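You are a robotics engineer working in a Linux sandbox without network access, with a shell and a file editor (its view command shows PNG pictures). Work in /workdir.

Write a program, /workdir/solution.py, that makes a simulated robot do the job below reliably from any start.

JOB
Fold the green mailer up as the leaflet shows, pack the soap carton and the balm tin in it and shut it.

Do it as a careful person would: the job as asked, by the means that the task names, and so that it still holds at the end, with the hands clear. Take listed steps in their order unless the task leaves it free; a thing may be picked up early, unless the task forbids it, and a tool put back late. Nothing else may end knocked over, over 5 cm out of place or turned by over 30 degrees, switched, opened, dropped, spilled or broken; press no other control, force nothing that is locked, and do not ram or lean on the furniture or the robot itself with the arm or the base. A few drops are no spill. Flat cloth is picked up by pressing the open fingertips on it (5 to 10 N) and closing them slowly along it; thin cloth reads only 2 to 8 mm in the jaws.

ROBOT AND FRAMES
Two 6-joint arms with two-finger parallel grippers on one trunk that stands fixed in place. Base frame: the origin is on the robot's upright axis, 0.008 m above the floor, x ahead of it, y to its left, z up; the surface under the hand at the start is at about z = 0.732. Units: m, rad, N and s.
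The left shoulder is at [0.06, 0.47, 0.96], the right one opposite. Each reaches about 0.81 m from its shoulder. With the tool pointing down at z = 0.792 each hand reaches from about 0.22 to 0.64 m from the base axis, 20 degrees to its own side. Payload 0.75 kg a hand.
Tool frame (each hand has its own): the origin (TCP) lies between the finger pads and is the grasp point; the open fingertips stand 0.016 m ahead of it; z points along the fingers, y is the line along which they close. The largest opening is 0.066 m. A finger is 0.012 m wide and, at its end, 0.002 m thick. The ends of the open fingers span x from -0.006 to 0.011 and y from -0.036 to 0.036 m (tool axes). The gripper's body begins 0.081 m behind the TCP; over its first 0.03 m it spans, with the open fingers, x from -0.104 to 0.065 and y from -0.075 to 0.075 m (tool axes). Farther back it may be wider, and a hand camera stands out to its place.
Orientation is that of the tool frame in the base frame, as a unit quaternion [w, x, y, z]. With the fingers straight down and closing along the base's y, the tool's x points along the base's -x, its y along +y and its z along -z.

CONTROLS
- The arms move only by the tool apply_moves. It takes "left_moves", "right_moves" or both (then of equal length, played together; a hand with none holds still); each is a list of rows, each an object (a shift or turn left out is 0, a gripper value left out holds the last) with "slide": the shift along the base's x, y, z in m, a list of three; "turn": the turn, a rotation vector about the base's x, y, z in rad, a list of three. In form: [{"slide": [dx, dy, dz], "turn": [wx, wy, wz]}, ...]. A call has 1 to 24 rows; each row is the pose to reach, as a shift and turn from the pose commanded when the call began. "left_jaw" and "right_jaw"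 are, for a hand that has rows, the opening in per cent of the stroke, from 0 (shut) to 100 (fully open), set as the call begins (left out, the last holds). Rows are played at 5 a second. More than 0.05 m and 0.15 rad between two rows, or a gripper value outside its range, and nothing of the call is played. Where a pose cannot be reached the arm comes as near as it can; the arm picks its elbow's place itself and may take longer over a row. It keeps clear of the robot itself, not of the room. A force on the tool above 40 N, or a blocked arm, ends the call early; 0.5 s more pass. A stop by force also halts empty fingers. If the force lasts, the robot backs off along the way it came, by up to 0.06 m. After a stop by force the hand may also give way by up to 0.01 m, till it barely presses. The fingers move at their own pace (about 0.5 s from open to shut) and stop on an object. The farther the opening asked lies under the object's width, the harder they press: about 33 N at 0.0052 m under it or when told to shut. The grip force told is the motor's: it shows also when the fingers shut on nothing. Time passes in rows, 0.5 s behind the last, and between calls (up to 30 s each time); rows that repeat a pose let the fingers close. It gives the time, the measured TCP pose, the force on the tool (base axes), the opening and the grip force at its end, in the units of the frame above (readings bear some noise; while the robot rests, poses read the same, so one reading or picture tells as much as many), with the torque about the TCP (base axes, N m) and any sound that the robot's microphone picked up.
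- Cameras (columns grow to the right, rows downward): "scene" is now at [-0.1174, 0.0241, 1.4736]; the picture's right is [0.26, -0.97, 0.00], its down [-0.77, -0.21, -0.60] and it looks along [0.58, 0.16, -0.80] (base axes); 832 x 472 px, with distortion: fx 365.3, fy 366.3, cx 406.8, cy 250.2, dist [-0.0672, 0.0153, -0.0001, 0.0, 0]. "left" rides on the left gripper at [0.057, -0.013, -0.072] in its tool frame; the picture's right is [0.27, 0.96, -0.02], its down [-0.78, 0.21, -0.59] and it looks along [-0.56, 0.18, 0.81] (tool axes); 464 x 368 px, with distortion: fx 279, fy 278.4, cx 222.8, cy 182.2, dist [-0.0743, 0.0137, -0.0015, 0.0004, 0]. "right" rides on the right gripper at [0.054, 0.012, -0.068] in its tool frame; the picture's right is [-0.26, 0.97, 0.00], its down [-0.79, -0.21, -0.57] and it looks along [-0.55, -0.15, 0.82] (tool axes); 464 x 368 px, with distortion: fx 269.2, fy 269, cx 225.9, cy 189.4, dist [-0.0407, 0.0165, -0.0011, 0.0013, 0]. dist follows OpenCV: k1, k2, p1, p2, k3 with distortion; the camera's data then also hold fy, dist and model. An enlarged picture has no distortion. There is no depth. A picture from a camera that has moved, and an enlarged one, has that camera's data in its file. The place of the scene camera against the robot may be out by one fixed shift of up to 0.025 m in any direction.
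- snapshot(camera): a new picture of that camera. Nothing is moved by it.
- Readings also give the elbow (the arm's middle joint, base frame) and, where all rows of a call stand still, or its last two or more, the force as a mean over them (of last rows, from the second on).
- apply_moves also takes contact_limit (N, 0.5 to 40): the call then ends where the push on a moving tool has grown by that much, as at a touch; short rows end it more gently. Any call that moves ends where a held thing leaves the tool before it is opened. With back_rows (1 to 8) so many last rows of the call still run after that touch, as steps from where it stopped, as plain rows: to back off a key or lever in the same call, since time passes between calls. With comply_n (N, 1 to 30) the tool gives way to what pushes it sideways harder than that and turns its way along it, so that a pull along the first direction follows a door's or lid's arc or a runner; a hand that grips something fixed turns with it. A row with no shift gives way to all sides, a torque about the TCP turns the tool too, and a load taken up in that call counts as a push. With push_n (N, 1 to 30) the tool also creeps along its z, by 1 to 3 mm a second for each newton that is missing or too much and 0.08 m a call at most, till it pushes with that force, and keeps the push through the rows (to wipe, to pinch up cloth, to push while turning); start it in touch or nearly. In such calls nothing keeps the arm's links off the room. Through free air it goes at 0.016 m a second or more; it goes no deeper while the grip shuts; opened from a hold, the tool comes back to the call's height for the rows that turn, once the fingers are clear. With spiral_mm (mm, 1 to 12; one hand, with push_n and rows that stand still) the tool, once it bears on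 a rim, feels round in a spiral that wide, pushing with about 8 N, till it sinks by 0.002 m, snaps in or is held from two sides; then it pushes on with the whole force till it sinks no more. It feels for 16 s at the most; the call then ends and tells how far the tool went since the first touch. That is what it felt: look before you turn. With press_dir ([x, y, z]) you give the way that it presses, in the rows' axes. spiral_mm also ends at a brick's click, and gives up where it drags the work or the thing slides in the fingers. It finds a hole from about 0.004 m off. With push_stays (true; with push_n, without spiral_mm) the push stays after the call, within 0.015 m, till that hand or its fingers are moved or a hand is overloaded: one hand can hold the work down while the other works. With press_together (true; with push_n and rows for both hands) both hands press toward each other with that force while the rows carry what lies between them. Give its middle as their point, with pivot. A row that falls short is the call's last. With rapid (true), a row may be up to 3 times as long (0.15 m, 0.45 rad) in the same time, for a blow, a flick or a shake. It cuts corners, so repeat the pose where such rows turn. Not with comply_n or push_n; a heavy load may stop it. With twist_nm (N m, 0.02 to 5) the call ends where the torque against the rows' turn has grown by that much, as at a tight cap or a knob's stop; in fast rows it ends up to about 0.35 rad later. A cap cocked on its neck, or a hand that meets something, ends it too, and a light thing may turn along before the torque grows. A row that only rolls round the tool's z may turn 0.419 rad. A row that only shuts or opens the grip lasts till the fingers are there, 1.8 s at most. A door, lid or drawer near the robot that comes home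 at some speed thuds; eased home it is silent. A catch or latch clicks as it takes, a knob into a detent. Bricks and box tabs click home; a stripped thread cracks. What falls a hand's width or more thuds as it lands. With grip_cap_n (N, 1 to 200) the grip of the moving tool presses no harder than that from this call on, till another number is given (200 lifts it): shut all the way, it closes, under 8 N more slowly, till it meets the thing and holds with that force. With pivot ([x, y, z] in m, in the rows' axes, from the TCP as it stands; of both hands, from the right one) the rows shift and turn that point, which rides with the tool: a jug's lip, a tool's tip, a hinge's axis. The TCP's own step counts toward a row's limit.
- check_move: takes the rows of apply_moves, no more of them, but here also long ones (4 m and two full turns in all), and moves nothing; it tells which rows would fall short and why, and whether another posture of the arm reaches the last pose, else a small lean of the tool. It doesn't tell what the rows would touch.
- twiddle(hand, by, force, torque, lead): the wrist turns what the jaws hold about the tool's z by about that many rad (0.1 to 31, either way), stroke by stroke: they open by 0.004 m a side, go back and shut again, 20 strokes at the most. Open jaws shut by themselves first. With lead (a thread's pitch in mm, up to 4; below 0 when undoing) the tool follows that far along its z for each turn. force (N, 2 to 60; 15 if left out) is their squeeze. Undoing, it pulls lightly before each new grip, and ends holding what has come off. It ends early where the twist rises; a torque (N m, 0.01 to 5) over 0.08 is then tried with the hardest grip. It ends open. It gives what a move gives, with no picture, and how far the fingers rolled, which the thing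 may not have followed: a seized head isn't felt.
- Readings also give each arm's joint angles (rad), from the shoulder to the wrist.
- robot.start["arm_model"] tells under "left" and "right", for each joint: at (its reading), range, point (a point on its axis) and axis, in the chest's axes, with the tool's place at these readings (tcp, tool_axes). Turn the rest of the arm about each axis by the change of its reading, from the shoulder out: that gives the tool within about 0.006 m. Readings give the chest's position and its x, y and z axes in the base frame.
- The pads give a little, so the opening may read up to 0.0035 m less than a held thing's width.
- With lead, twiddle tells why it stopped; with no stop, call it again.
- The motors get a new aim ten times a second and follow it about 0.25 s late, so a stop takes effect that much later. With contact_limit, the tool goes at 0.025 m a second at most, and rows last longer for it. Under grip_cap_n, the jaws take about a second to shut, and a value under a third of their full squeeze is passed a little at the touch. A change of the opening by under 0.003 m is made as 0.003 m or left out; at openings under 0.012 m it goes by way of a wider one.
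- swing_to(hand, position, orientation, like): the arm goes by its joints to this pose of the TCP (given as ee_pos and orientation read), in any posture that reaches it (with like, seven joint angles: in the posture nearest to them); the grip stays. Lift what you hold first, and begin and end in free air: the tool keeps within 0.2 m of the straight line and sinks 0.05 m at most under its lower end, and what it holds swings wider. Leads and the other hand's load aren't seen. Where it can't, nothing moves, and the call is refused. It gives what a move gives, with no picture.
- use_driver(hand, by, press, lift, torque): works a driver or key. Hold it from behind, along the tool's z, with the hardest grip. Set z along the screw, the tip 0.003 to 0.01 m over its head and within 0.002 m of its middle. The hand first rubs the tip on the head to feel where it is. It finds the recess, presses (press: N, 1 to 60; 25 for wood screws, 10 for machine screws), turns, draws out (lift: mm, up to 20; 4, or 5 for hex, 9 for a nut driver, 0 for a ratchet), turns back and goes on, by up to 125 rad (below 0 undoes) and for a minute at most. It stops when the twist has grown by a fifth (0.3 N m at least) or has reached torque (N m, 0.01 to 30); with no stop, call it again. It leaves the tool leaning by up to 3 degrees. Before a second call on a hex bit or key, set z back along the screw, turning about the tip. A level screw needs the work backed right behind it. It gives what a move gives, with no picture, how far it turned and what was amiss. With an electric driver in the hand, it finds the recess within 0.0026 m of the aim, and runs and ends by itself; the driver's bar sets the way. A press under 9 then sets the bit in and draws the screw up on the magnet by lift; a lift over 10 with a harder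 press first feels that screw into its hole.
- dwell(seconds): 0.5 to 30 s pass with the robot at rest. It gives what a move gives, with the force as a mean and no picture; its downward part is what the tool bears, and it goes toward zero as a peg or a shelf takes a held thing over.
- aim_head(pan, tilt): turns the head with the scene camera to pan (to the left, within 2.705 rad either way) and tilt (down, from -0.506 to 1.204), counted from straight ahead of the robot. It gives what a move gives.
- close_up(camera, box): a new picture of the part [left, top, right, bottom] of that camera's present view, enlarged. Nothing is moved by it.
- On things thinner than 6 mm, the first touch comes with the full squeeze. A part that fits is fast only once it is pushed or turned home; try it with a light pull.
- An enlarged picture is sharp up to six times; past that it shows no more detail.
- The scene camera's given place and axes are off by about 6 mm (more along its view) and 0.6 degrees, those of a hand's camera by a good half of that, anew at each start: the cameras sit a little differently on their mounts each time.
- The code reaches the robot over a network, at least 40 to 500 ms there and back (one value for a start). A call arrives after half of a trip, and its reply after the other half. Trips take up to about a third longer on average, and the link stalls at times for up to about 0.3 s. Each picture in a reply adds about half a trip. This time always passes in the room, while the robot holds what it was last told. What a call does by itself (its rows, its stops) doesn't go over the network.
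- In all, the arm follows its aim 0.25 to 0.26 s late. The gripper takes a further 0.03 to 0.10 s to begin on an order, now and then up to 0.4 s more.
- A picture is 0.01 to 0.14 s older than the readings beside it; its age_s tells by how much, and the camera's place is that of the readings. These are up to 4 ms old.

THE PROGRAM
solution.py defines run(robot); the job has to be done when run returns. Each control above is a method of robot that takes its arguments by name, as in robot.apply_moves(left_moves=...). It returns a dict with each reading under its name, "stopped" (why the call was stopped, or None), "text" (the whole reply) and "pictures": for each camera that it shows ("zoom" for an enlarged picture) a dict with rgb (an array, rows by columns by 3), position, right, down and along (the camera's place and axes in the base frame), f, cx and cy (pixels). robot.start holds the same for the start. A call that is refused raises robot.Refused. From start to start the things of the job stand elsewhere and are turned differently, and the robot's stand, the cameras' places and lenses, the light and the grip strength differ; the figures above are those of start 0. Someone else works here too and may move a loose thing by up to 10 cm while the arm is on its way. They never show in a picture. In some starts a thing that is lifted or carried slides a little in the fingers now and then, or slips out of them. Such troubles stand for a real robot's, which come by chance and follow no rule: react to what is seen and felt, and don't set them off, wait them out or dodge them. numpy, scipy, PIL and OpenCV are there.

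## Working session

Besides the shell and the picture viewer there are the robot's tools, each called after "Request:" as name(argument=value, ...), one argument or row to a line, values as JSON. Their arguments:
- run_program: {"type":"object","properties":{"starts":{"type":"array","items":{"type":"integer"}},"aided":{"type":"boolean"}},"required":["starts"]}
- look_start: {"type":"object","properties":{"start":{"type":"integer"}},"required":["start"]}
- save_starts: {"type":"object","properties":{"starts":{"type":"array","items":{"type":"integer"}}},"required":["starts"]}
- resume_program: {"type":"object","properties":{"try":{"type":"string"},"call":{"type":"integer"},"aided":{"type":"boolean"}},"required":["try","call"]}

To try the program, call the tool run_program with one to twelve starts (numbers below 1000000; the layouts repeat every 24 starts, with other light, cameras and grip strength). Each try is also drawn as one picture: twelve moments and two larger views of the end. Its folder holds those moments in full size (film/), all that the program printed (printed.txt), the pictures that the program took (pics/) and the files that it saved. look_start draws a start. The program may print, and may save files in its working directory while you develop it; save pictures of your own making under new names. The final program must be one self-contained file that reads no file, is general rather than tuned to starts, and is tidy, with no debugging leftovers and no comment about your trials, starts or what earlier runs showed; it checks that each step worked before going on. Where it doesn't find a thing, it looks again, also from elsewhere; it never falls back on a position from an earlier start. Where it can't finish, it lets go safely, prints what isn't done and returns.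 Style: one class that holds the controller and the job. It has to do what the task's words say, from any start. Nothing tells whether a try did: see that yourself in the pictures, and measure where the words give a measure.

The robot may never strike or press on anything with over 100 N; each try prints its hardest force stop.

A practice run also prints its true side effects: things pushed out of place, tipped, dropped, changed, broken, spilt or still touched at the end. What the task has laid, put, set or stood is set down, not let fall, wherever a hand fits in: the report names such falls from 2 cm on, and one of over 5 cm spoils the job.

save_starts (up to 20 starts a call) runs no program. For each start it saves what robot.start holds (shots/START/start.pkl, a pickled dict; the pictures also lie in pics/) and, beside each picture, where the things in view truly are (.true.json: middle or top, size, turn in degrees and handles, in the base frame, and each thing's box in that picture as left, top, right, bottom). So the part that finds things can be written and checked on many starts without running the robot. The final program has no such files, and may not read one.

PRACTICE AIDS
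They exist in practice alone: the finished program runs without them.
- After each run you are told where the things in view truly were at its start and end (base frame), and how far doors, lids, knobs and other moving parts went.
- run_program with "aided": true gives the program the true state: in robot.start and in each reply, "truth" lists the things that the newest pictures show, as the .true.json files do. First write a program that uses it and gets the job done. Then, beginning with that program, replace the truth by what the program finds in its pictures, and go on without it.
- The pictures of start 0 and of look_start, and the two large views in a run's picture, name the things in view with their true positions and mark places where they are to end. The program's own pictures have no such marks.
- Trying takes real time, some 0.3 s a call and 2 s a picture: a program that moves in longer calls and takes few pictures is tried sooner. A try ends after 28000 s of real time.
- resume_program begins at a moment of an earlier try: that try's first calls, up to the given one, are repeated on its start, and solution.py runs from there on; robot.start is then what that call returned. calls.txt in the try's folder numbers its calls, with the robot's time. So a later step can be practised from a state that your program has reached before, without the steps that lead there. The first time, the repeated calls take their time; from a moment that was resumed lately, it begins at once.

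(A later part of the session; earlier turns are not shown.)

```bash
cd /workdir; cat > tmp/lay.py <<'E'
import json,numpy as np,glob,pickle
for i in range(14):
    T={}
    for f in glob.glob(f'shots/{i}/pics/*.true.json'):
        for t in json.load(open(f))['things']: T[t['name']]=t
    m=T['green mailer']
    b=T.get('order board',{})
    print(i,'M',m['centre'],m['size'][:2],m['yaw']+90,'| B',b.get('centre',[0,0])[:2],b.get('yaw'),[ (T[k]['centre'][:2],[round(1000*x) for x in T[k]['size']],T[k]['yaw']) for k in('soap carton','balm tin') if k in T])
E
python3 tmp/lay.py
cat > tmp/ortho.py <<'E'
import pickle,numpy as np,cv2
def proj(p,P):
    d=P-p['position']; z=d@p['along']; x=d@p['right']/z; y=d@p['down']/z
    if 'dist' in p:
        k1,k2,p1,p2,k3=p['dist']; r=x*x+y*y; s=1+k1*r+k2*r*r
        x,y=x*s+2*p1*x*y+p2*(r+2*x*x),y*s+p1*(r+2*y*y)+2*p2*x*y
    return np.stack([p['f']*x+p['cx'],p.get('fy',p['f'])*y+p['cy']],-1)
ims=[]
for i in range(14):
    p=pickle.load(open(f'shots/{i}/start.pkl','rb'))['pictures']['scene']
    s=0.003
    xs=np.arange(0.95,0.0,-s); ys=np.arange(0.7,-0.7,-s)
    P=np.stack([xs[:,None]+0*ys,ys+0*xs[:,None],0.735+0*ys+0*xs[:,None]],-1)
    uv=proj(p,P).astype(np.float32)
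    im=cv2.remap(p['rgb'],uv[...,0],uv[...,1],cv2.INTER_LINEAR)[...,::-1].copy()
    for y in(.47,-.47):
        for r in(.6,.75): cv2.circle(im,(int((0.7-y)/s),int((0.95-.06)/s)),int(r/s),(0,0,255) if y>0 else (255,0,0),1)
    cv2.putText(im,str(i),(5,310),0,1,(255,255,255),2)
    ims.append(im)
ims+= [ims[0]*0]
cv2.imwrite('tmp/m.png',np.vstack([np.hstack(ims[k:k+3]) for k in range(0,15,3)]))
E
python3 tmp/ortho.py
```

```text
0 M [0.363, 0.258, 0.734] [0.186, 0.113] 26.0 | B [0.377, -0.089] -105.0 [([0.342, -0.065], [78, 50, 19], 96.0), ([0.441, -0.099], [50, 50, 19], 28.0)]
1 M [0.377, 0.041, 0.738] [0.186, 0.113] -44.0 | B [0.377, -0.323] -40.0 [([0.357, -0.359], [75, 48, 20], -40.0), ([0.383, -0.293], [45, 45, 18], 168.0)]
2 M [0.323, 0.132, 0.732] [0.186, 0.113] 29.0 | B [0.317, -0.177] -123.0 [([0.271, -0.159], [81, 52, 20], -120.0), ([0.385, -0.197], [45, 45, 19], 52.0)]
3 M [0.297, 0.154, 0.738] [0.186, 0.113] 13.0 | B [0, 0] None [([0.519, -0.045], [81, 52, 19], -124.0), ([0.6, -0.1], [48, 48, 19], -105.0)]
4 M [0.341, 0.19, 0.745] [0.186, 0.113] -20.0 | B [0, 0] None [([0.352, -0.153], [76, 49, 20], -111.0), ([0.466, -0.156], [50, 50, 19], -74.0)]
5 M [0.331, -0.008, 0.732] [0.186, 0.113] -28.0 | B [0.271, -0.326] -105.0 [([0.214, -0.327], [76, 49, 19], -6.0), ([0.306, -0.348], [46, 46, 19], 36.0)]
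6 M [0.312, 0.223, 0.744] [0.186, 0.113] 1.0 | B [0.338, -0.08] -88.0 [([0.3, -0.069], [76, 49, 21], 103.0), ([0.39, -0.097], [49, 49, 17], 86.0)]
7 M [0.459, 0.203, 0.738] [0.186, 0.113] 29.0 | B [0, 0] None [([0.495, -0.212], [79, 51, 20], -43.0), ([0.589, -0.163], [47, 47, 18], -101.0)]
8 M [0.295, 0.204, 0.734] [0.186, 0.113] 41.0 | B [0.373, -0.207] 23.0 [([0.39, -0.247], [80, 51, 21], 82.0), ([0.365, -0.153], [48, 48, 18], -127.0)]
9 M [0.271, 0.209, 0.743] [0.186, 0.113] 15.0 | B [0.442, -0.082] 90.0 [([0.464, -0.076], [78, 50, 21], -17.0), ([0.374, -0.089], [45, 45, 19], 91.0)]
10 M [0.331, 0.165, 0.737] [0.186, 0.113] 2.0 | B [0.344, -0.174] -168.0 [([0.331, -0.12], [75, 48, 21], 168.0), ([0.357, -0.193], [47, 47, 19], -92.0)]
11 M [0.275, 0.033, 0.744] [0.186, 0.113] -4.0 | B [0, 0] None [([0.365, -0.319], [83, 53, 19], -160.0), ([0.283, -0.321], [48, 48, 19], -10.0)]
12 M [0.358, 0.235, 0.736] [0.186, 0.113] -11.0 | B [0.471, -0.178] 60.0 [([0.508, -0.197], [77, 49, 20], 97.0), ([0.427, -0.168], [45, 45, 17], 14.0)]
13 M [0.251, 0.177, 0.731] [0.186, 0.113] -10.0 | B [0.414, -0.124] -159.0 [([0.408, -0.084], [80, 51, 21], -101.0), ([0.42, -0.192], [51, 51, 18], -51.0)]
```

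View /workdir/tmp/m.png

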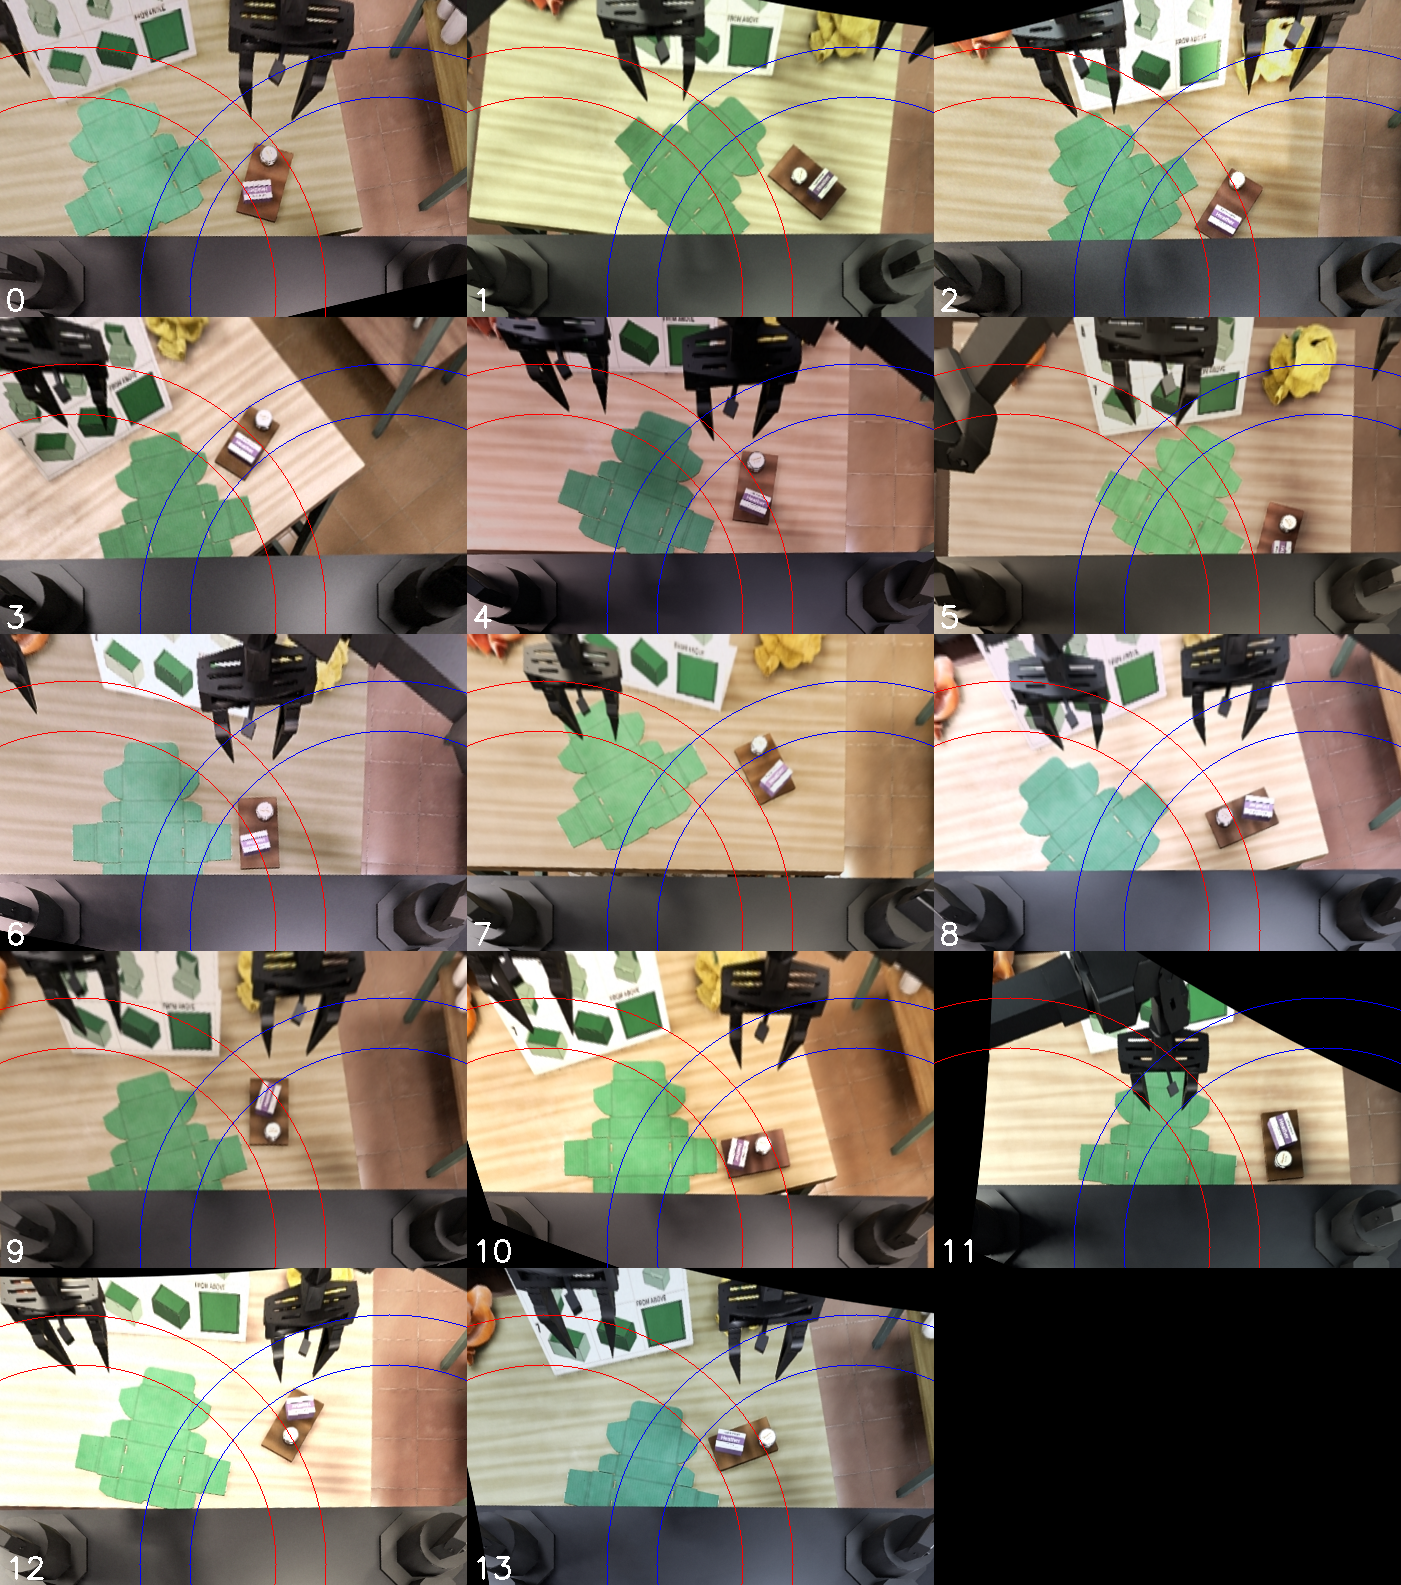

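```bash
cd /workdir; cat > solution.py <<'E'
import numpy as np, time, os
from scipy.spatial.transform import Rotation as Ro
def run(robot):
    log=open('log.txt','w')
    def P(*a): print(*a,file=log,flush=True)
    def show(r,h='left'):
        P(r['clock'],r[h+'_ee_pos'],r[h+'_orientation'],r[h+'_contact_force'],r[h+'_gripper_width'],r['stopped'],list(r['pictures']),'%.1f'%(time.time()-t0))
    t0=time.time()
    r=robot.start; show(r)
    p=np.array(r['left_ee_pos'])
    def go(d,n,**k):
        r=robot.apply_moves(left_moves=[{'slide':list(map(float,np.array(d)*(i+1)/n))} for i in range(n)],**k); show(r); return r
    r=go(np.array([0.42,0.28,0.85])-p,12,left_jaw=0)
    P(r['text']); P(r.keys())
    r=go([0,0,0],2)
    r=go([0,0,0],2)
    r=go([0,0,-0.05],4)
    for i in range(4): r=go([0.002,0,0],1)
    for i in range(4): r=go([-0.002,0,0],1)
    r=go([0,0,-0.07],14,contact_limit=4)
    P(r['text'])
    r=go([0,0,0],2)
    for i in range(4): r=go([0,0,-0.003],1)
    for i in range(8): r=go([0,0,0.003],1)
    r=robot.dwell(seconds=0.5); P(r['text'])
    r=robot.check_move(left_moves=[{'slide':[0.3,0,0]}]); P(r)
    r=robot.snapshot(camera='scene'); P(r.keys(),r['text'],'%.1f'%(time.time()-t0))
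    P([t['name'] for t in r['truth']])
E
```

```text
(no output)
```

Request:
run_program(
  starts=[11],
  aided=true,
)

```text
start 11: the program ran to its end; ended at 30 s after 29 calls; force stops 0; side effects: none; picture: runs/004_start11/film.png
truly, at the start (base frame, m): green mailer middle [0.275, 0.033, 0.744], turned -94.0 degrees; soap carton middle [0.365, -0.319, 0.761], turned -160.0 degrees; green mailer inside top [0.279, 0.033, 0.746], turned -94.0 degrees; balm tin middle [0.283, -0.321, 0.761], turned -10.0 degrees; green mailer back wall middle [0.363, 0.027, 0.744], turned to -0.0 degrees (shut 90.0, open 0.0); green mailer right outer wall middle [0.265, -0.091, 0.744], turned to -0.0 degrees (shut 90.0, open 0.0); green mailer right back ear middle [0.352, -0.088, 0.744], turned to 0.0 degrees (shut 90.0, open 0.0); green mailer front wall middle [0.187, 0.04, 0.744], turned to 0.0 degrees (shut 90.0, open 0.0); green mailer right wall top middle [0.262, -0.126, 0.744], turned to 0.0 degrees (shut 90.0, open 0.0); green mailer left outer wall middle [0.284, 0.158, 0.744], turned to -0.0 degrees (shut 90.0, open 0.0); green mailer right inner wall middle [0.26, -0.16, 0.744], turned to 0.0 degrees (shut 90.0, open 0.0); green mailer lid middle [0.449, 0.02, 0.744], turned to -0.0 degrees (shut 90.0, open 0.0); green mailer left back ear middle [0.37, 0.141, 0.744], turned to 0.0 degrees (shut 90.0, open 0.0); green mailer right lid wing middle [0.441, -0.085, 0.744], turned to 0.0 degrees (shut 90.0, open 0.0); green mailer left front ear middle [0.197, 0.154, 0.744], turned to -0.0 degrees (shut 90.0, open 0.0); green mailer left wall top middle [0.287, 0.193, 0.744], turned to 0.0 degrees (shut 90.0, open 0.0)
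truly, at the end (base frame, m): green mailer middle [0.275, 0.033, 0.744], turned -94.0 degrees; soap carton middle [0.365, -0.319, 0.761], turned -160.0 degrees; green mailer inside top [0.279, 0.033, 0.746], turned -94.0 degrees; balm tin middle [0.283, -0.321, 0.761], turned -10.0 degrees; green mailer left inner wall middle [0.289, 0.227, 0.744], turned to 0.0 degrees (shut 90.0, open 0.0); green mailer left back ear middle [0.37, 0.141, 0.744], turned to 0.0 degrees (shut 90.0, open 0.0); green mailer left wall top middle [0.287, 0.193, 0.744], turned to 0.0 degrees (shut 90.0, open 0.0); green mailer left lid wing middle [0.457, 0.125, 0.744], turned to 0.0 degrees (shut 90.0, open 0.0); green mailer left outer wall middle [0.284, 0.158, 0.744], turned to -0.0 degrees (shut 90.0, open 0.0); green mailer left front ear middle [0.197, 0.154, 0.744], turned to -0.0 degrees (shut 90.0, open 0.0); green mailer back wall middle [0.363, 0.027, 0.744], turned to -0.0 degrees (shut 90.0, open 0.0); green mailer lid middle [0.449, 0.02, 0.744], turned to -0.0 degrees (shut 90.0, open 0.0); green mailer tuck flap middle [0.531, 0.014, 0.744], turned to -0.0 degrees (shut 90.0, open 0.0); order board middle [0.335, -0.325, 0.747], turned 96.0 degrees; green mailer front wall middle [0.187, 0.04, 0.744], turned to 0.0 degrees (shut 90.0, open 0.0); green mailer right inner wall middle [0.26, -0.16, 0.744], turned to 0.0 degrees (shut 90.0, open 0.0)
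truly, parts that move: green mailer back wall turns from 90 (shut) to 0 (open) degrees: -0 at the start, -0 to -0 on the way, -0 at the end; green mailer right outer wall turns from 90 (shut) to 0 (open) degrees: -0 at the start, -0 to -0 on the way, -0 at the end; green mailer right back ear turns from 90 (shut) to 0 (open) degrees: 0 at the start, 0 to 0 on the way, 0 at the end; green mailer front wall turns from 90 (shut) to 0 (open) degrees: 0 at the start, 0 to 0 on the way, 0 at the end; green mailer right wall top turns from 90 (shut) to 0 (open) degrees: 0 at the start, 0 to 0 on the way, 0 at the end; green mailer left outer wall turns from 90 (shut) to 0 (open) degrees: -0 at the start, -0 to -0 on the way, -0 at the end; green mailer right inner wall turns from 90 (shut) to 0 (open) degrees: 0 at the start, 0 to 0 on the way, 0 at the end; green mailer lid turns from 90 (shut) to 0 (open) degrees: -0 at the start, -0 to -0 on the way, -0 at the end
```

```bash
cd /workdir; ls runs/004_start11 runs/004_start11/pics; cat runs/004_start11/log.txt
```

```text
runs/004_start11:
calls.txt
film
film.png
log.txt
pics
printed.txt
solution.py

runs/004_start11/pics:
000_left.json
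000_left.png
000_right.json
000_right.png
000_scene.json
000_scene.png
034_scene.json
034_scene.png
0.0 [0.2872, 0.0005, 0.9475] [-0.004, 0.003, 1.0, 0.008] [-0.1, -0.4, 0.3] 0.066 None ['scene', 'right', 'left'] 0.0
3.0 [0.418, 0.2786, 0.8536] [-0.009, 0.0, 1.0, 0.003] [7.7, -4.1, -0.5] 0.0 None [] 2.2
clock: 3.0
left_ee_pos: [0.418, 0.2786, 0.8536]
left_orientation: [-0.009, 0.0, 1.0, 0.003]
left_contact_force: [7.7, -4.1, -0.5]
left_moment: [0.08, 0.3, 0.06]
left_gripper_width: 0.0
left_grasp_force: 26.6
left_joint angles: [0.489, 0.358, 0.0, 1.805, 0.003, 1.0, 0.485]
left_elbow: [0.2021, 0.3942, 1.2199]
right_ee_pos: [0.3436, -0.3529, 1.0491]
right_orientation: [-0.007, -0.001, 1.0, -0.003]
right_contact_force: [-4.9, -1.7, -3.2]
right_moment: [0.2, -0.24, -0.01]
right_gripper_width: 0.066
right_grasp_force: 0.1
right_joint angles: [0.393, -0.162, 0.0, 1.789, -0.002, 1.531, 0.389]
right_elbow: [0.07, -0.466, 1.2659]
left joints allow a turn about the tool's z of: [3.491, -2.443]
chest position: [-0.0, 0.0, 0.96]
chest axes: [[1.0, 0.0, 0.0], [0.0, 1.0, 0.0], [0.0, 0.0, 1.0]]
head pan, tilt: [-0.466, 1.166]
dict_keys(['stopped', 'text', 'clock', 'left_ee_pos', 'left_orientation', 'left_contact_force', 'left_moment', 'left_gripper_width', 'left_grasp_force', 'left_joint angles', 'left_elbow', 'right_ee_pos', 'right_orientation', 'right_contact_force', 'right_moment', 'right_gripper_width', 'right_grasp_force', 'right_joint angles', 'right_elbow', "left joints allow a turn about the tool's z of", 'chest position', 'chest axes', 'head pan, tilt', 'truth', 'pictures'])
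4.2 [0.4173, 0.2789, 0.8526] [-0.01, 0.002, 1.0, 0.004] [8.9, -5.5, -1.0] 0.0 None [] 3.0
5.3 [0.4173, 0.2789, 0.8526] [-0.01, 0.002, 1.0, 0.004] [8.5, -5.4, -0.1] 0.0 None [] 3.8
6.9 [0.4195, 0.279, 0.809] [-0.002, 0.003, 1.0, -0.001] [2.6, -1.0, 4.6] 0.0 None [] 5.5
7.8 [0.419, 0.2791, 0.8072] [-0.003, 0.002, 1.0, 0.0] [-4.1, 1.3, 3.5] 0.0 None [] 6.1
8.7 [0.4193, 0.28, 0.8063] [-0.004, 0.002, 1.0, 0.001] [-6.4, 2.8, 3.4] 0.0 None [] 6.7
9.7 [0.4208, 0.2804, 0.8052] [-0.005, 0.002, 1.0, 0.001] [-10.8, 5.4, 0.7] 0.0 None [] 7.3
10.6 [0.4235, 0.28, 0.8055] [-0.005, 0.002, 1.0, 0.001] [-10.9, 4.7, 1.6] 0.0 None [] 8.0
11.6 [0.4235, 0.28, 0.8055] [-0.004, 0.002, 1.0, 0.001] [-3.4, 0.9, 1.4] 0.0 None [] 9.1
12.5 [0.4235, 0.28, 0.8055] [-0.004, 0.002, 1.0, 0.001] [1.3, 1.3, 1.6] 0.0 None [] 9.8
13.3 [0.422, 0.2811, 0.8044] [-0.007, 0.002, 1.0, 0.002] [7.0, -3.5, 0.9] 0.0 None [] 10.4
14.3 [0.4198, 0.2809, 0.8028] [-0.008, 0.003, 1.0, 0.003] [7.6, -3.7, -1.0] 0.0 None [] 11.1
15.8 [0.4188, 0.2805, 0.7979] [-0.004, 0.003, 1.0, 0.001] [2.8, -1.4, -4.0] 0.0 stopped in row 4 (left hand): the force on the tool changed by as much as was asked; the commanded pose now lies on the row's line, as far along as the tool got [] 12.2
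clock: 15.8
left_ee_pos: [0.4188, 0.2805, 0.7979]
left_orientation: [-0.004, 0.003, 1.0, 0.001]
left_contact_force: [2.8, -1.4, -4.0]
left_moment: [-0.17, -0.3, 0.04]
left_gripper_width: 0.0
left_grasp_force: 25.7
left_joint angles: [0.483, 0.464, 0.0, 1.854, 0.003, 0.834, 0.475]
left_elbow: [0.226, 0.3829, 1.202]
right_ee_pos: [0.3436, -0.3529, 1.0491]
right_orientation: [-0.007, -0.001, 1.0, -0.003]
right_contact_force: [-3.5, -1.4, -2.5]
right_moment: [0.22, -0.21, 0.03]
right_gripper_width: 0.066
right_grasp_force: 0.0
right_joint angles: [0.393, -0.162, 0.0, 1.789, -0.002, 1.531, 0.389]
right_elbow: [0.07, -0.466, 1.2659]
left joints allow a turn about the tool's z of: [3.491, -2.443]
chest position: [-0.0, 0.0, 0.96]
chest axes: [[1.0, 0.0, 0.0], [0.0, 1.0, 0.0], [0.0, 0.0, 1.0]]
head pan, tilt: [-0.466, 1.166]
stopped in row 4 (left hand): the force on the tool changed by as much as was asked; the commanded pose now lies on the row's line, as far along as the tool got
16.9 [0.4188, 0.2805, 0.7979] [-0.004, 0.003, 1.0, 0.001] [1.3, -0.5, -2.5] 0.0 None [] 13.2
17.8 [0.4188, 0.2805, 0.798] [-0.004, 0.003, 1.0, 0.001] [-1.1, 1.9, 0.4] 0.0 None [] 13.9
18.8 [0.4208, 0.2795, 0.7981] [0.0, 0.003, 1.0, -0.002] [1.5, -1.1, 4.3] 0.0 None [] 14.6
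19.8 [0.4209, 0.2793, 0.7968] [0.001, 0.003, 1.0, -0.002] [-0.9, -0.2, 4.8] 0.0 None [] 15.3
20.7 [0.4217, 0.2792, 0.7929] [0.002, 0.003, 1.0, -0.002] [0.0, -0.3, 4.1] 0.0 None [] 16.0
21.6 [0.4215, 0.2793, 0.7928] [0.001, 0.003, 1.0, -0.002] [1.5, -0.7, 0.1] 0.0 None [] 16.6
22.5 [0.4199, 0.2802, 0.7929] [-0.003, 0.003, 1.0, 0.0] [-1.6, 0.6, -1.9] 0.0 None [] 17.6
23.4 [0.4194, 0.2806, 0.7929] [-0.004, 0.003, 1.0, 0.001] [4.1, -1.7, -4.7] 0.0 None [] 18.2
24.3 [0.4178, 0.2812, 0.7928] [-0.008, 0.003, 1.0, 0.003] [5.1, -2.3, -7.1] 0.0 None [] 18.9
25.2 [0.4166, 0.2818, 0.7945] [-0.01, 0.003, 1.0, 0.004] [3.4, -0.9, -7.9] 0.0 None [] 19.6
26.1 [0.4165, 0.2819, 0.7983] [-0.01, 0.003, 1.0, 0.004] [1.9, -1.5, -7.9] 0.0 None [] 20.2
27.0 [0.4163, 0.2819, 0.8007] [-0.01, 0.003, 1.0, 0.004] [2.2, -0.6, -8.3] 0.0 None [] 20.9
27.9 [0.416, 0.282, 0.8032] [-0.012, 0.003, 1.0, 0.005] [0.4, 1.5, -8.0] 0.0 None [] 21.9
clock: 29.2
left_ee_pos: [0.4159, 0.282, 0.8032]
left_orientation: [-0.012, 0.003, 1.0, 0.005]
left_contact_force: [-0.6, 1.0, -9.3]
left_mean force: [-0.09, 0.47, -8.4]
left_moment: [-0.16, -0.26, 0.03]
left_gripper_width: 0.0
left_grasp_force: 26.2
left_joint angles: [0.483, 0.454, 0.0, 1.85, 0.003, 0.866, 0.476]
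left_elbow: [0.224, 0.3841, 1.204]
right_ee_pos: [0.3436, -0.3529, 1.0491]
right_orientation: [-0.007, -0.001, 1.0, -0.003]
right_contact_force: [-4.2, -1.4, -3.5]
right_mean force: [-3.1, -1.49, -2.67]
right_moment: [0.17, -0.22, 0.02]
right_gripper_width: 0.066
right_grasp_force: 0.0
right_joint angles: [0.393, -0.162, 0.0, 1.789, -0.002, 1.531, 0.389]
right_elbow: [0.07, -0.466, 1.2659]
chest position: [-0.0, 0.0, 0.96]
chest axes: [[1.0, 0.0, 0.0], [0.0, 1.0, 0.0], [0.0, 0.0, 1.0]]
head pan, tilt: [-0.466, 1.166]
{'stopped': None, 'text': 'left hand would fall short: row 1 (row 1: joint 2 at its end (1 is at the shoulder); short by 0.088 m and 0.0 rad; no clear posture reaches the last pose from here)', 'left hand would fall short': 'row 1 (row 1: joint 2 at its end (1 is at the shoulder); short by 0.088 m and 0.0 rad; no clear posture reaches the last pose from here)', 'truth': [{'name': 'green mailer', 'centre': [0.275, 0.033, 0.744], 'size': [0.186, 0.113, 0.003], 'yaw': -94.0, 'tilt': 0, 'foot_top_z': [0.743, 0.746]}, {'name': 'soap carton', 'centre': [0.365, -0.319, 0.761], 'size': [0.083, 0.053, 0.019], 'yaw': -160.0, 'tilt': 0, 'foot_top_z': [0.751, 0.771]}, {'name': 'green mailer inside', 'top': [0.279, 0.033, 0.746], 'size': [0.142, 0.086], 'yaw': -94.0}, {'name': 'balm tin', 'centre': [0.283, -0.321, 0.761], 'size': [0.048, 0.048, 0.019], 'yaw': -10.0, 'tilt': 0, 'foot_top_z': [0.751, 0.77]}, {'name': 'green mailer left inner wall', 'centre': [0.289, 0.227, 0.744], 'handles': [[0.291, 0.25, 0.744]], 'moves': 'turns', 'axis': [1.0, -0.08, 0.0], 'pivot': [0.287, 0.196, 0.744], 'now': 0.0, 'shut_open': [90.0, 0.0]}, {'name': 'green mailer left back ear', 'centre': [0.37, 0.141, 0.744], 'handles': [[0.367, 0.161, 0.744]], 'moves': 'turns', 'axis': [1.0, -0.08,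 0.0], 'pivot': [0.37, 0.116, 0.744], 'now': 0.0, 'shut_open': [90.0, 0.0]}, {'name': 'green mailer left wall top', 'centre': [0.287, 0.193, 0.744], 'moves': 'turns', 'axis': [1.0, -0.08, 0.0], 'pivot': [0.286, 0.189, 0.744], 'now': 0.0, 'shut_open': [90.0, 0.0]}, {'name': 'green mailer left lid wing', 'centre': [0.457, 0.125, 0.744], 'handles': [[0.47, 0.147, 0.744]], 'moves': 'turns', 'axis': [1.0, -0.08, 0.0], 'pivot': [0.453, 0.102, 0.744], 'now': 0.0, 'shut_open': [90.0, 0.0]}, {'name': 'green mailer left outer wall', 'centre': [0.284, 0.158, 0.744], 'moves': 'turns', 'axis': [1.0, -0.08, 0.0], 'pivot': [0.282, 0.126, 0.744], 'now': -0.0, 'shut_open': [90.0, 0.0]}, {'name': 'green mailer left front ear', 'centre': [0.197, 0.154, 0.744], 'handles': [[0.202, 0.174, 0.744]], 'moves': 'turns', 'axis': [1.0, -0.08, 0.0], 'pivot': [0.193, 0.13, 0.744], 'now': -0.0, 'shut_open': [90.0, 0.0]}, {'name': 'green mailer back wall', 'centre': [0.363, 0.027, 0.744], 'moves': 'turns', 'axis': [-0.08, -1.0, 0.0], 'pivot': [0.331, 0.029, 0.744], 'now': -0.0, 'shut_open': [90.0, 0.0]}, {'name': 'green mailer lid', 'centre': [0.449, 0.02, 0.744], 'moves': 'turns', 'axis': [-0.08, -1.0, 0.0], 'pivot': [0.394, 0.024, 0.744], 'now': -0.0, 'shut_open': [90.0, 0.0]}, {'name': 'green mailer tuck flap', 'centre': [0.531, 0.014, 0.744], 'handles': [[0.551, 0.012, 0.744]], 'moves': 'turns', 'axis': [-0.08, -1.0, 0.0], 'pivot': [0.503, 0.016, 0.744], 'now': -0.0, 'shut_open': [90.0, 0.0]}, {'name': 'order board', 'centre': [0.335, -0.325, 0.747], 'size': [0.103, 0.194, 0.008], 'yaw': 96.0, 'tilt': 0, 'foot_top_z': [0.743, 0.751]}, {'name': 'green mailer front wall', 'centre': [0.187, 0.04, 0.744], 'moves': 'turns', 'axis': [0.08, 1.0, 0.0], 'pivot': [0.218, 0.038, 0.744], 'now': 0.0, 'shut_open':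 [90.0, 0.0]}, {'name': 'green mailer right inner wall', 'centre': [0.26, -0.16, 0.744], 'handles': [[0.258, -0.183, 0.744]], 'moves': 'turns', 'axis': [-1.0, 0.08, 0.0], 'pivot': [0.262, -0.129, 0.744], 'now': 0.0, 'shut_open': [90.0, 0.0]}], 'pictures': {}}
dict_keys(['stopped', 'text', 'taken', 'truth', 'pictures']) taken 24.0
['green mailer', 'soap carton', 'green mailer inside', 'balm tin', 'green mailer left inner wall', 'green mailer left back ear', 'green mailer left wall top', 'green mailer left lid wing', 'green mailer left outer wall', 'green mailer left front ear', 'green mailer back wall', 'green mailer lid', 'green mailer tuck flap', 'order board', 'green mailer front wall', 'green mailer right inner wall']
```

```bash
cd /workdir; mkdir -p dev; cat > dev/lib0.py <<'E'
import numpy as np, time, os, pickle, cv2
from scipy.spatial.transform import Rotation as Ro
UP=np.array([0,0,1.]); rad=np.radians
SH={'left':np.array([.06,.47,.96]),'right':np.array([.06,-.47,.96])}
L1=np.hypot(.05955,.3);A1=np.arctan2(.05955,.3);L2=.3;L3=.1998;TIP=.016
def rot(v): return Ro.from_rotvec(v).as_matrix()
def Rx(a): return rot([a,0,0])
def Ry(a): return rot([0,a,0])
def Rz(a): return rot([0,0,a])
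def unit(v): v=np.array(v,float); return v/np.linalg.norm(v)
TOOL=np.array([[0,0,1.],[0,1,0],[-1,0,0]])
def fk(h,q):
    R=Rz(q[0])@Ry(q[1]); p=SH[h]+R@[.05955,0,.3]
    R=R@Ry(q[2]-np.pi/2); p=p+R@[L2,0,0]
    R=R@Rx(q[3])@Ry(q[4])@Rx(q[5])
    return p+R@[L3,0,0],R@TOOL
def ik(h,p,R,like=None):
    w=p-R[:,2]*L3-SH[h]; q0=np.arctan2(w[1],w[0]); r=np.hypot(w[0],w[1]); d=np.linalg.norm(w)
    a=np.arccos(np.clip((L1*L1+d*d-L2*L2)/(2*L1*d),-1,1)); b=np.arccos(np.clip((d*d-L1*L1-L2*L2)/(2*L1*L2),-1,1))
    q1=np.pi/2-np.arctan2(w[2],r)-a-A1; q2=b+A1
    M=(Rz(q0)@Ry(q1+q2-np.pi/2)).T@R@TOOL.T
    q4=np.arccos(np.clip(M[0,0],-1,1)); q3=np.arctan2(M[1,0],-M[2,0]); q5=np.arctan2(M[0,1],M[0,2])
    return np.array([q0,q1,q2,q3,q4,q5])
def joints(r,h):
    q=np.array(r[h+'_joint angles'])[[0,1,3,4,5,6]]
    return q*([-1,1,1,-1,1,-1] if h=='left' else 1)
def readpose(r,h):
    w,x,y,z=r[h+'_orientation']; return np.array(r[h+'_ee_pos']),Ro.from_quat([x,y,z,w]).as_matrix()
def jac(h,q):
    p,R=fk(h,q); J=np.zeros((6,6))
    for i in range(6):
        d=q.copy(); d[i]+=1e-5; p2,R2=fk(h,d); J[:3,i]=(p2-p)/1e-5; J[3:,i]=Ro.from_matrix(R2@R.T).as_rotvec()/1e-5
    return J
def aim(az,el,roll=0):
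    "tool z points along azimuth az, el below level; roll 0: closing line level, hand camera underneath"
    return Rz(rad(az))@Ry(rad(el))@Rx(rad(roll))@TOOL
def proj(p,P):
    d=np.asarray(P)-p['position']; z=d@p['along']; x=d@p['right']/z; y=d@p['down']/z
    if 'dist' in p:
        k1,k2,p1,p2,k3=p['dist']; r=x*x+y*y; s=1+k1*r+k2*r*r
        x,y=x*s+2*p1*x*y+p2*(r+2*x*x),y*s+p1*(r+2*y*y)+2*p2*x*y
    return np.stack([p['f']*x+p['cx'],p.get('fy',p['f'])*y+p['cy']],-1)
SHORT={'left':'L','right':'R','front':'f','back':'b','wall':'W','ear':'E','outer':'o','inner':'i','top':'t','lid':'Lid','wing':'G','tuck':'Tuck','flap':''}
class Dev:
    def __init__(s,robot):
        s.robot=robot; s.r=robot.start; s.log=open('log.txt','w'); s.rec=[]; s.n=0
        if 'left_ee_pos' not in s.r: s.r=robot.dwell(seconds=.5); s.n+=1
        s.cmd={h:readpose(s.r,h) for h in SH}; s.T={}; s.note(s.r)
        s.cam=robot.start['pictures'].get('scene')
    def P(s,*a): print(*a,file=s.log,flush=True)
    def note(s,r):
        s.cur={}
        for t in r.get('truth',[]):
            s.T[t['name']]=t
            if 'now' in t: s.cur[''.join(SHORT[w] for w in t['name'].split()[2:])]=t['now']
    def frame(s):
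        m=s.T['green mailer']; s.yaw=m['yaw']; s.B=Rz(rad(s.yaw)); s.O=np.array([*m['centre'][:2],m['foot_top_z'][0]])
    def W(s,x,y,z): return s.O+s.B@np.array([x,y,z])/1000
    def loc(s,p): return s.B.T@(p-s.O)*1000
    def tip(s,xyz,R,side=0): return s.W(*xyz)-R@[0,side,TIP],R
    def show(s,hs,tag=''):
        r=s.r; t=f'{s.n} {tag} '
        for h in hs:
            p,R=readpose(r,h); c,C=s.cmd[h]
            t+=f"{h[0]} c{np.round(s.loc(c+C[:,2]*TIP))} r{np.round(s.loc(p+R[:,2]*TIP),1)} F{np.round(s.B.T@r[h+'_contact_force'])} w{r[h+'_gripper_width']*1000:.1f} "
        m=s.T['green mailer']
        t+=f"M{np.round(s.loc(np.array(m['centre'])))} {m['yaw']-s.yaw:.0f} t{m['tilt']} "+' '.join(f'{k}={v:.0f}' for k,v in sorted(s.cur.items()) if abs(v)>=1)
        extra=[l for l in r['text'].split('\n') if 'sound' in l or 'stopped' in l or 'short' in l or 'heard' in l]
        s.P(t.replace('  ',' ').replace('  ',' '),*extra)
    def move(s,left=None,right=None,v=.15,w=.6,jaws={},tag='',**kw):
        ways={h:(x if isinstance(x,list) else [x]) for h,x in(('left',left),('right',right)) if x is not None}
        rows={h:[] for h in ways}; at=dict(s.cmd)
        for k in range(max(map(len,ways.values()))):
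            to={h:x[min(k,len(x)-1)] for h,x in ways.items()}
            rv={h:Ro.from_matrix(to[h][1]@at[h][1].T).as_rotvec() for h in to}
            n=max(1,*[int(np.ceil(max(np.linalg.norm(to[h][0]-at[h][0])/v,np.linalg.norm(rv[h])/w)*5)) for h in to])
            for h in to:
                for i in range(1,n+1): rows[h].append((at[h][0]+(to[h][0]-at[h][0])*i/n,rot(rv[h]*i/n)@at[h][1]))
                at[h]=to[h]
        N=len(next(iter(rows.values())))
        for a in range(0,N,24):
            args=dict(kw)
            for h in rows:
                p0,R0=s.cmd[h]
                args[h+'_moves']=[{'slide':(p-p0).tolist(),'turn':Ro.from_matrix(R@R0.T).as_rotvec().tolist()} for p,R in rows[h][a:a+24]]
                s.cmd[h]=rows[h][a:a+24][-1]
                if h in jaws: args[h+'_jaw']=jaws[h]
            s.r=s.robot.apply_moves(**args); s.n+=1; s.note(s.r)
            s.rec.append(dict(kind='move',n=s.n,cmd=dict(s.cmd),rows={h:rows[h][a:a+24] for h in rows},r=s.r))
            if s.r['stopped']: s.show(rows,'STOP')
        s.show(rows,tag); return s.r
    def head(s,p):
        d=p-np.array([-.12,0,1.47]); s.r=s.robot.aim_head(pan=float(np.arctan2(d[1],d[0])),tilt=float(np.arctan2(-d[2],np.hypot(d[0],d[1])))); s.n+=1
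        s.cam=s.snap('scene')
    def snap(s,c):
        r=s.robot.snapshot(camera=c); s.n+=1; p=r['pictures'][c]; s.rec.append(dict(kind=c,n=s.n,pic=p,r=s.r,truth=r.get('truth'))); return p
    def zoom(s,p,size=.3):
        if s.cam is None: s.cam=s.snap('scene')
        u,v=proj(s.cam,p); k=s.cam['f']*size/2/np.linalg.norm(p-s.cam['position'])
        r=s.robot.close_up(camera='scene',box=[int(u-k),int(v-k*.7),int(u+k),int(v+k*.7)]); s.n+=1
        p=r['pictures']['zoom']; s.rec.append(dict(kind='zoom',n=s.n,pic=p,r=s.r,truth=r.get('truth'))); return p
    def save(s): pickle.dump(s.rec,open('rec.pkl','wb'))
def run(robot):
    d=Dev(robot); d.frame()
    try: job(d)
    finally: d.save()
E
cat > dev/e1.py <<'E'
def job(d):
    d.head(d.W(0,0,0))
    RL=aim(d.yaw,45,90); RR=aim(65,75,0)
    d.move(left=d.tip((-245,0,150),RL),right=d.tip((50,0,150),RR),jaws={'left':0,'right':0})
    d.move(left=d.tip((-245,0,25),RL),right=d.tip((50,0,25),RR))
    for z in(10,0,-5,-10): d.move(left=d.tip((-245,0,max(z,-7)),RL),right=d.tip((50,0,z),RR),v=.03)
    d.zoom(d.W(-60,0,50),.6); d.zoom(d.W(-235,0,0),.15); d.snap('left'); d.snap('right')
    for x in(-235,-228,-222,-216,-210): d.move(left=d.tip((x,0,-6),RL),v=.03)
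    d.zoom(d.W(-235,0,0),.15)
    for x,z in((-210,0),(-210,6),(-208,15),(-205,30),(-195,45),(-180,60),(-160,70)): d.move(left=d.tip((x,0,z),RL),v=.03)
    d.zoom(d.W(-160,0,50),.3); d.snap('left')
    d.move(left=d.tip((-260,0,50),RL),v=.05)
    d.move(left=d.tip((-260,0,50),RL),v=.05)
    d.zoom(d.W(-160,0,50),.3)
E
cat dev/lib0.py dev/e1.py > solution.py
cat > dev/sheet.py <<'E'
import sys,glob,cv2,numpy as np,os
def sheet(ims,cols=3,w=520,out='/workdir/tmp/m.png',labels=None):
    hh=max(int(i.shape[0]*w/i.shape[1]) for i in ims); T=[]
    for k,i in enumerate(ims):
        t=np.zeros((hh,w,3),np.uint8); r=cv2.resize(i,(w,int(i.shape[0]*w/i.shape[1])),interpolation=cv2.INTER_AREA); t[:len(r)]=r
        if labels: cv2.putText(t,labels[k],(4,16),0,.5,(0,0,0),3); cv2.putText(t,labels[k],(4,16),0,.5,(0,255,255),1)
        T.append(t)
    while len(T)%cols: T.append(T[0]*0)
    cv2.imwrite(out,np.vstack([np.hstack(T[k:k+cols]) for k in range(0,len(T),cols)]))
if __name__=='__main__':
    d=sorted(glob.glob('/workdir/runs/*'),key=lambda s:int(os.path.basename(s).split('_')[0]))[-1] if sys.argv[1]=='last' else glob.glob(f'/workdir/runs/{sys.argv[1]}_*')[0]
    fs=[f for f in sorted(glob.glob(d+'/pics/*.png')) if '/000_' not in f]
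    if len(sys.argv)>4: fs=eval('fs['+sys.argv[4]+']') if ':' in sys.argv[4] else [fs[int(k)] for k in sys.argv[4].split(',')]
    sheet([cv2.imread(f) for f in fs],int(sys.argv[2]),int(sys.argv[3]),labels=[os.path.basename(f)[:-4] for f in fs])
E
```

```text
(no output)
```

Request:
run_program(
  starts=[11],
  aided=true,
)

```text
start 11: the program ran to its end; ended at 35 s after 31 calls; force stops 0; side effects: order box is still touched; picture: runs/005_start11/film.png
truly, at the start (base frame, m): green mailer middle [0.275, 0.033, 0.744], turned -94.0 degrees; soap carton middle [0.365, -0.319, 0.761], turned -160.0 degrees; green mailer inside top [0.279, 0.033, 0.746], turned -94.0 degrees; balm tin middle [0.283, -0.321, 0.761], turned -10.0 degrees; green mailer back wall middle [0.363, 0.027, 0.744], turned to -0.0 degrees (shut 90.0, open 0.0); green mailer right outer wall middle [0.265, -0.091, 0.744], turned to -0.0 degrees (shut 90.0, open 0.0); green mailer right back ear middle [0.352, -0.088, 0.744], turned to 0.0 degrees (shut 90.0, open 0.0); green mailer front wall middle [0.187, 0.04, 0.744], turned to 0.0 degrees (shut 90.0, open 0.0); green mailer right wall top middle [0.262, -0.126, 0.744], turned to 0.0 degrees (shut 90.0, open 0.0); green mailer left outer wall middle [0.284, 0.158, 0.744], turned to -0.0 degrees (shut 90.0, open 0.0); green mailer right inner wall middle [0.26, -0.16, 0.744], turned to 0.0 degrees (shut 90.0, open 0.0); green mailer lid middle [0.449, 0.02, 0.744], turned to -0.0 degrees (shut 90.0, open 0.0); green mailer left back ear middle [0.37, 0.141, 0.744], turned to 0.0 degrees (shut 90.0, open 0.0); green mailer right lid wing middle [0.441, -0.085, 0.744], turned to 0.0 degrees (shut 90.0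, open 0.0); green mailer left front ear middle [0.197, 0.154, 0.744], turned to -0.0 degrees (shut 90.0, open 0.0); green mailer left wall top middle [0.287, 0.193, 0.744], turned to 0.0 degrees (shut 90.0, open 0.0)
truly, at the end (base frame, m): green mailer middle [0.277, 0.038, 0.744], turned -94.0 degrees; soap carton middle [0.365, -0.319, 0.761], turned -160.0 degrees; green mailer inside top [0.281, 0.038, 0.746], turned -94.0 degrees; balm tin middle [0.283, -0.321, 0.761], turned -10.0 degrees; green mailer right outer wall middle [0.268, -0.087, 0.744], turned to 0.0 degrees (shut 90.0, open 0.0); green mailer left inner wall middle [0.292, 0.23, 0.755], turned to 20.6 degrees (shut 90.0, open 0.0); green mailer right wall top middle [0.265, -0.121, 0.744], turned to -0.0 degrees (shut 90.0, open 0.0); green mailer right back ear middle [0.355, -0.083, 0.744], turned to 0.0 degrees (shut 90.0, open 0.0); green mailer right front ear middle [0.182, -0.07, 0.744], turned to 0.0 degrees (shut 90.0, open 0.0); green mailer back wall middle [0.365, 0.031, 0.744], turned to 0.0 degrees (shut 90.0, open 0.0); green mailer front wall middle [0.19, 0.045, 0.744], turned to 0.0 degrees (shut 90.0, open 0.0); green mailer left wall top middle [0.29, 0.197, 0.744], turned to -0.4 degrees (shut 90.0, open 0.0); green mailer right inner wall middle [0.262, -0.156, 0.744], turned to -0.0 degrees (shut 90.0, open 0.0); green mailer left outer wall middle [0.287, 0.163, 0.744], turned to 0.0 degrees (shut 90.0, open 0.0); green mailer right lid wing middle [0.443, -0.081, 0.744], turned to 0.0 degrees (shut 90.0, open 0.0); green mailer left front ear middle [0.2, 0.159, 0.744], turned to 0.0 degrees (shut 90.0, open 0.0)
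truly, parts that move: green mailer back wall turns from 90 (shut) to 0 (open) degrees: -0 at the start, -0 to -0 on the way, 0 at the end; green mailer right outer wall turns from 90 (shut) to 0 (open) degrees: -0 at the start, -0 to -0 on the way, 0 at the end; green mailer right back ear turns from 90 (shut) to 0 (open) degrees: 0 at the start, 0 to 0 on the way, 0 at the end; green mailer front wall turns from 90 (shut) to 0 (open) degrees: 0 at the start, 0 to 0 on the way, 0 at the end; green mailer right wall top turns from 90 (shut) to 0 (open) degrees: 0 at the start, 0 to 0 on the way, -0 at the end; green mailer left outer wall turns from 90 (shut) to 0 (open) degrees: -0 at the start, -0 to 0.1 on the way, 0 at the end; green mailer right inner wall turns from 90 (shut) to 0 (open) degrees: 0 at the start, 0 to 0 on the way, -0 at the end; green mailer lid turns from 90 (shut) to 0 (open) degrees: -0 at the start, -0 to -0 on the way, -0 at the end
```

```bash
cd /workdir; cat runs/005_start11/log.txt; python3 dev/sheet.py last 3 560
```

```text
4 l c[-245. -0. 150.] r[-244.2 -1.5 155.1] F[ 0. 11. -2.] w0.0 r c[ 50. 0. 150.] r[ 55.5 -0. 147.4] F[11. -4. 2.] w0.0 M[0. 0. 1.] 0 t0 
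5 l c[-245. -0. 25.] r[-244.3 -3.4 37.1] F[0. 1. 4.] w0.0 r c[50. 0. 25.] r[51.7 -0.8 28.8] F[-1. 1. 4.] w0.0 M[0. 0. 1.] 0 t0 
6 l c[-245. -0. 10.] r[-244.7 -5.4 19.2] F[-1. -6. 6.] w0.0 r c[50. 0. 10.] r[52.1 -0.9 11.7] F[-2. 1. 4.] w0.0 M[0. 0. 1.] 0 t0 
7 l c[-245. -0. 0.] r[-244.1 -4.3 9.6] F[-1. -6. 6.] w0.0 r c[50. 0. 0.] r[52.2 -0.3 4.9] F[ 2. -2. 8.] w0.0 M[-1. -0. 1.] 0 t0 
8 l c[-245. -0. -5.] r[-244.1 -3.9 4.1] F[-1. -6. 6.] w0.0 r c[50. 0. -5.] r[50.3 0.3 4.8] F[ 6. -1. 18.] w0.0 M[-2. 1. 1.] 0 t0 
9 l c[-245. -0. -7.] r[-244.4 -3.8 3.1] F[-1. -3. 6.] w0.0 r c[ 50. 0. -10.] r[48. 1.2 4.8] F[ 9. -4. 24.] w0.0 M[-4. 2. 1.] 0 t0 
14 l c[-235. -0. -6.] r[-235.5 -5.4 2.8] F[-1. -5. 5.] w0.0 M[-5. 2. 1.] 0 t0 
15 l c[-228. 0. -6.] r[-231.7 -3.4 2.9] F[-7. -7. 10.] w0.0 M[-5. 2. 1.] 0 t0 
16 l c[-222. 0. -6.] r[-229.7 -1.3 3.1] F[-10. -3. 6.] w0.0 M[-5. 2. 1.] 0 t0 
17 l c[-216. -0. -6.] r[-229.6 6.9 3. ] F[-16. -5. 12.] w0.0 M[-5. 2. 1.] 0 t0 
18 l c[-210. 0. -6.] r[-228.9 12.2 3.3] F[-21. -4. 14.] w0.0 M[-5. 2. 1.] 0 t0 
20 l c[-210. 0. 0.] r[-228.8 9.8 3.2] F[-19. 2. -2.] w0.0 M[-5. 2. 1.] 0 t0 
21 l c[-210. 0. 6.] r[-228.9 8.9 5.3] F[-17. 6. -10.] w0.0 M[-5. 2. 1.] 0 t0 
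22 l c[-208. -0. 15.] r[-228.1 8.6 13.1] F[-20. 6. -9.] w0.0 M[-5. 2. 1.] 0 t0 LWt=3 LiW=5
23 l c[-205. -0. 30.] r[-222.4 8.1 31.7] F[-15. 5. -4.] w0.0 M[-5. 2. 1.] 0 t0 LWt=11 LiW=14
24 l c[-195. 0. 45.] r[-209.3 8. 49.5] F[-12. -1. 1.] w0.0 M[-5. 2. 1.] 0 t0 LWt=10 LiW=36
25 l c[-180. -0. 60.] r[-182.2 -6.5 61.8] F[-1. -1. -9.] w0.0 M[-5. 2. 1.] 0 t0 LiW=21
26 l c[-160. -0. 70.] r[-163.4 -5.1 70.8] F[-1. -0. -9.] w0.0 M[-5. 2. 1.] 0 t0 LiW=21
29 l c[-260. -0. 50.] r[-257.5 0.9 61.3] F[2. 3. 3.] w0.0 M[-5. 2. 1.] 0 t0 LiW=21
30 l c[-260. -0. 50.] r[-257.5 0.6 61.2] F[1. 2. 3.] w0.0 M[-5. 2. 1.] 0 t0 LiW=21
```

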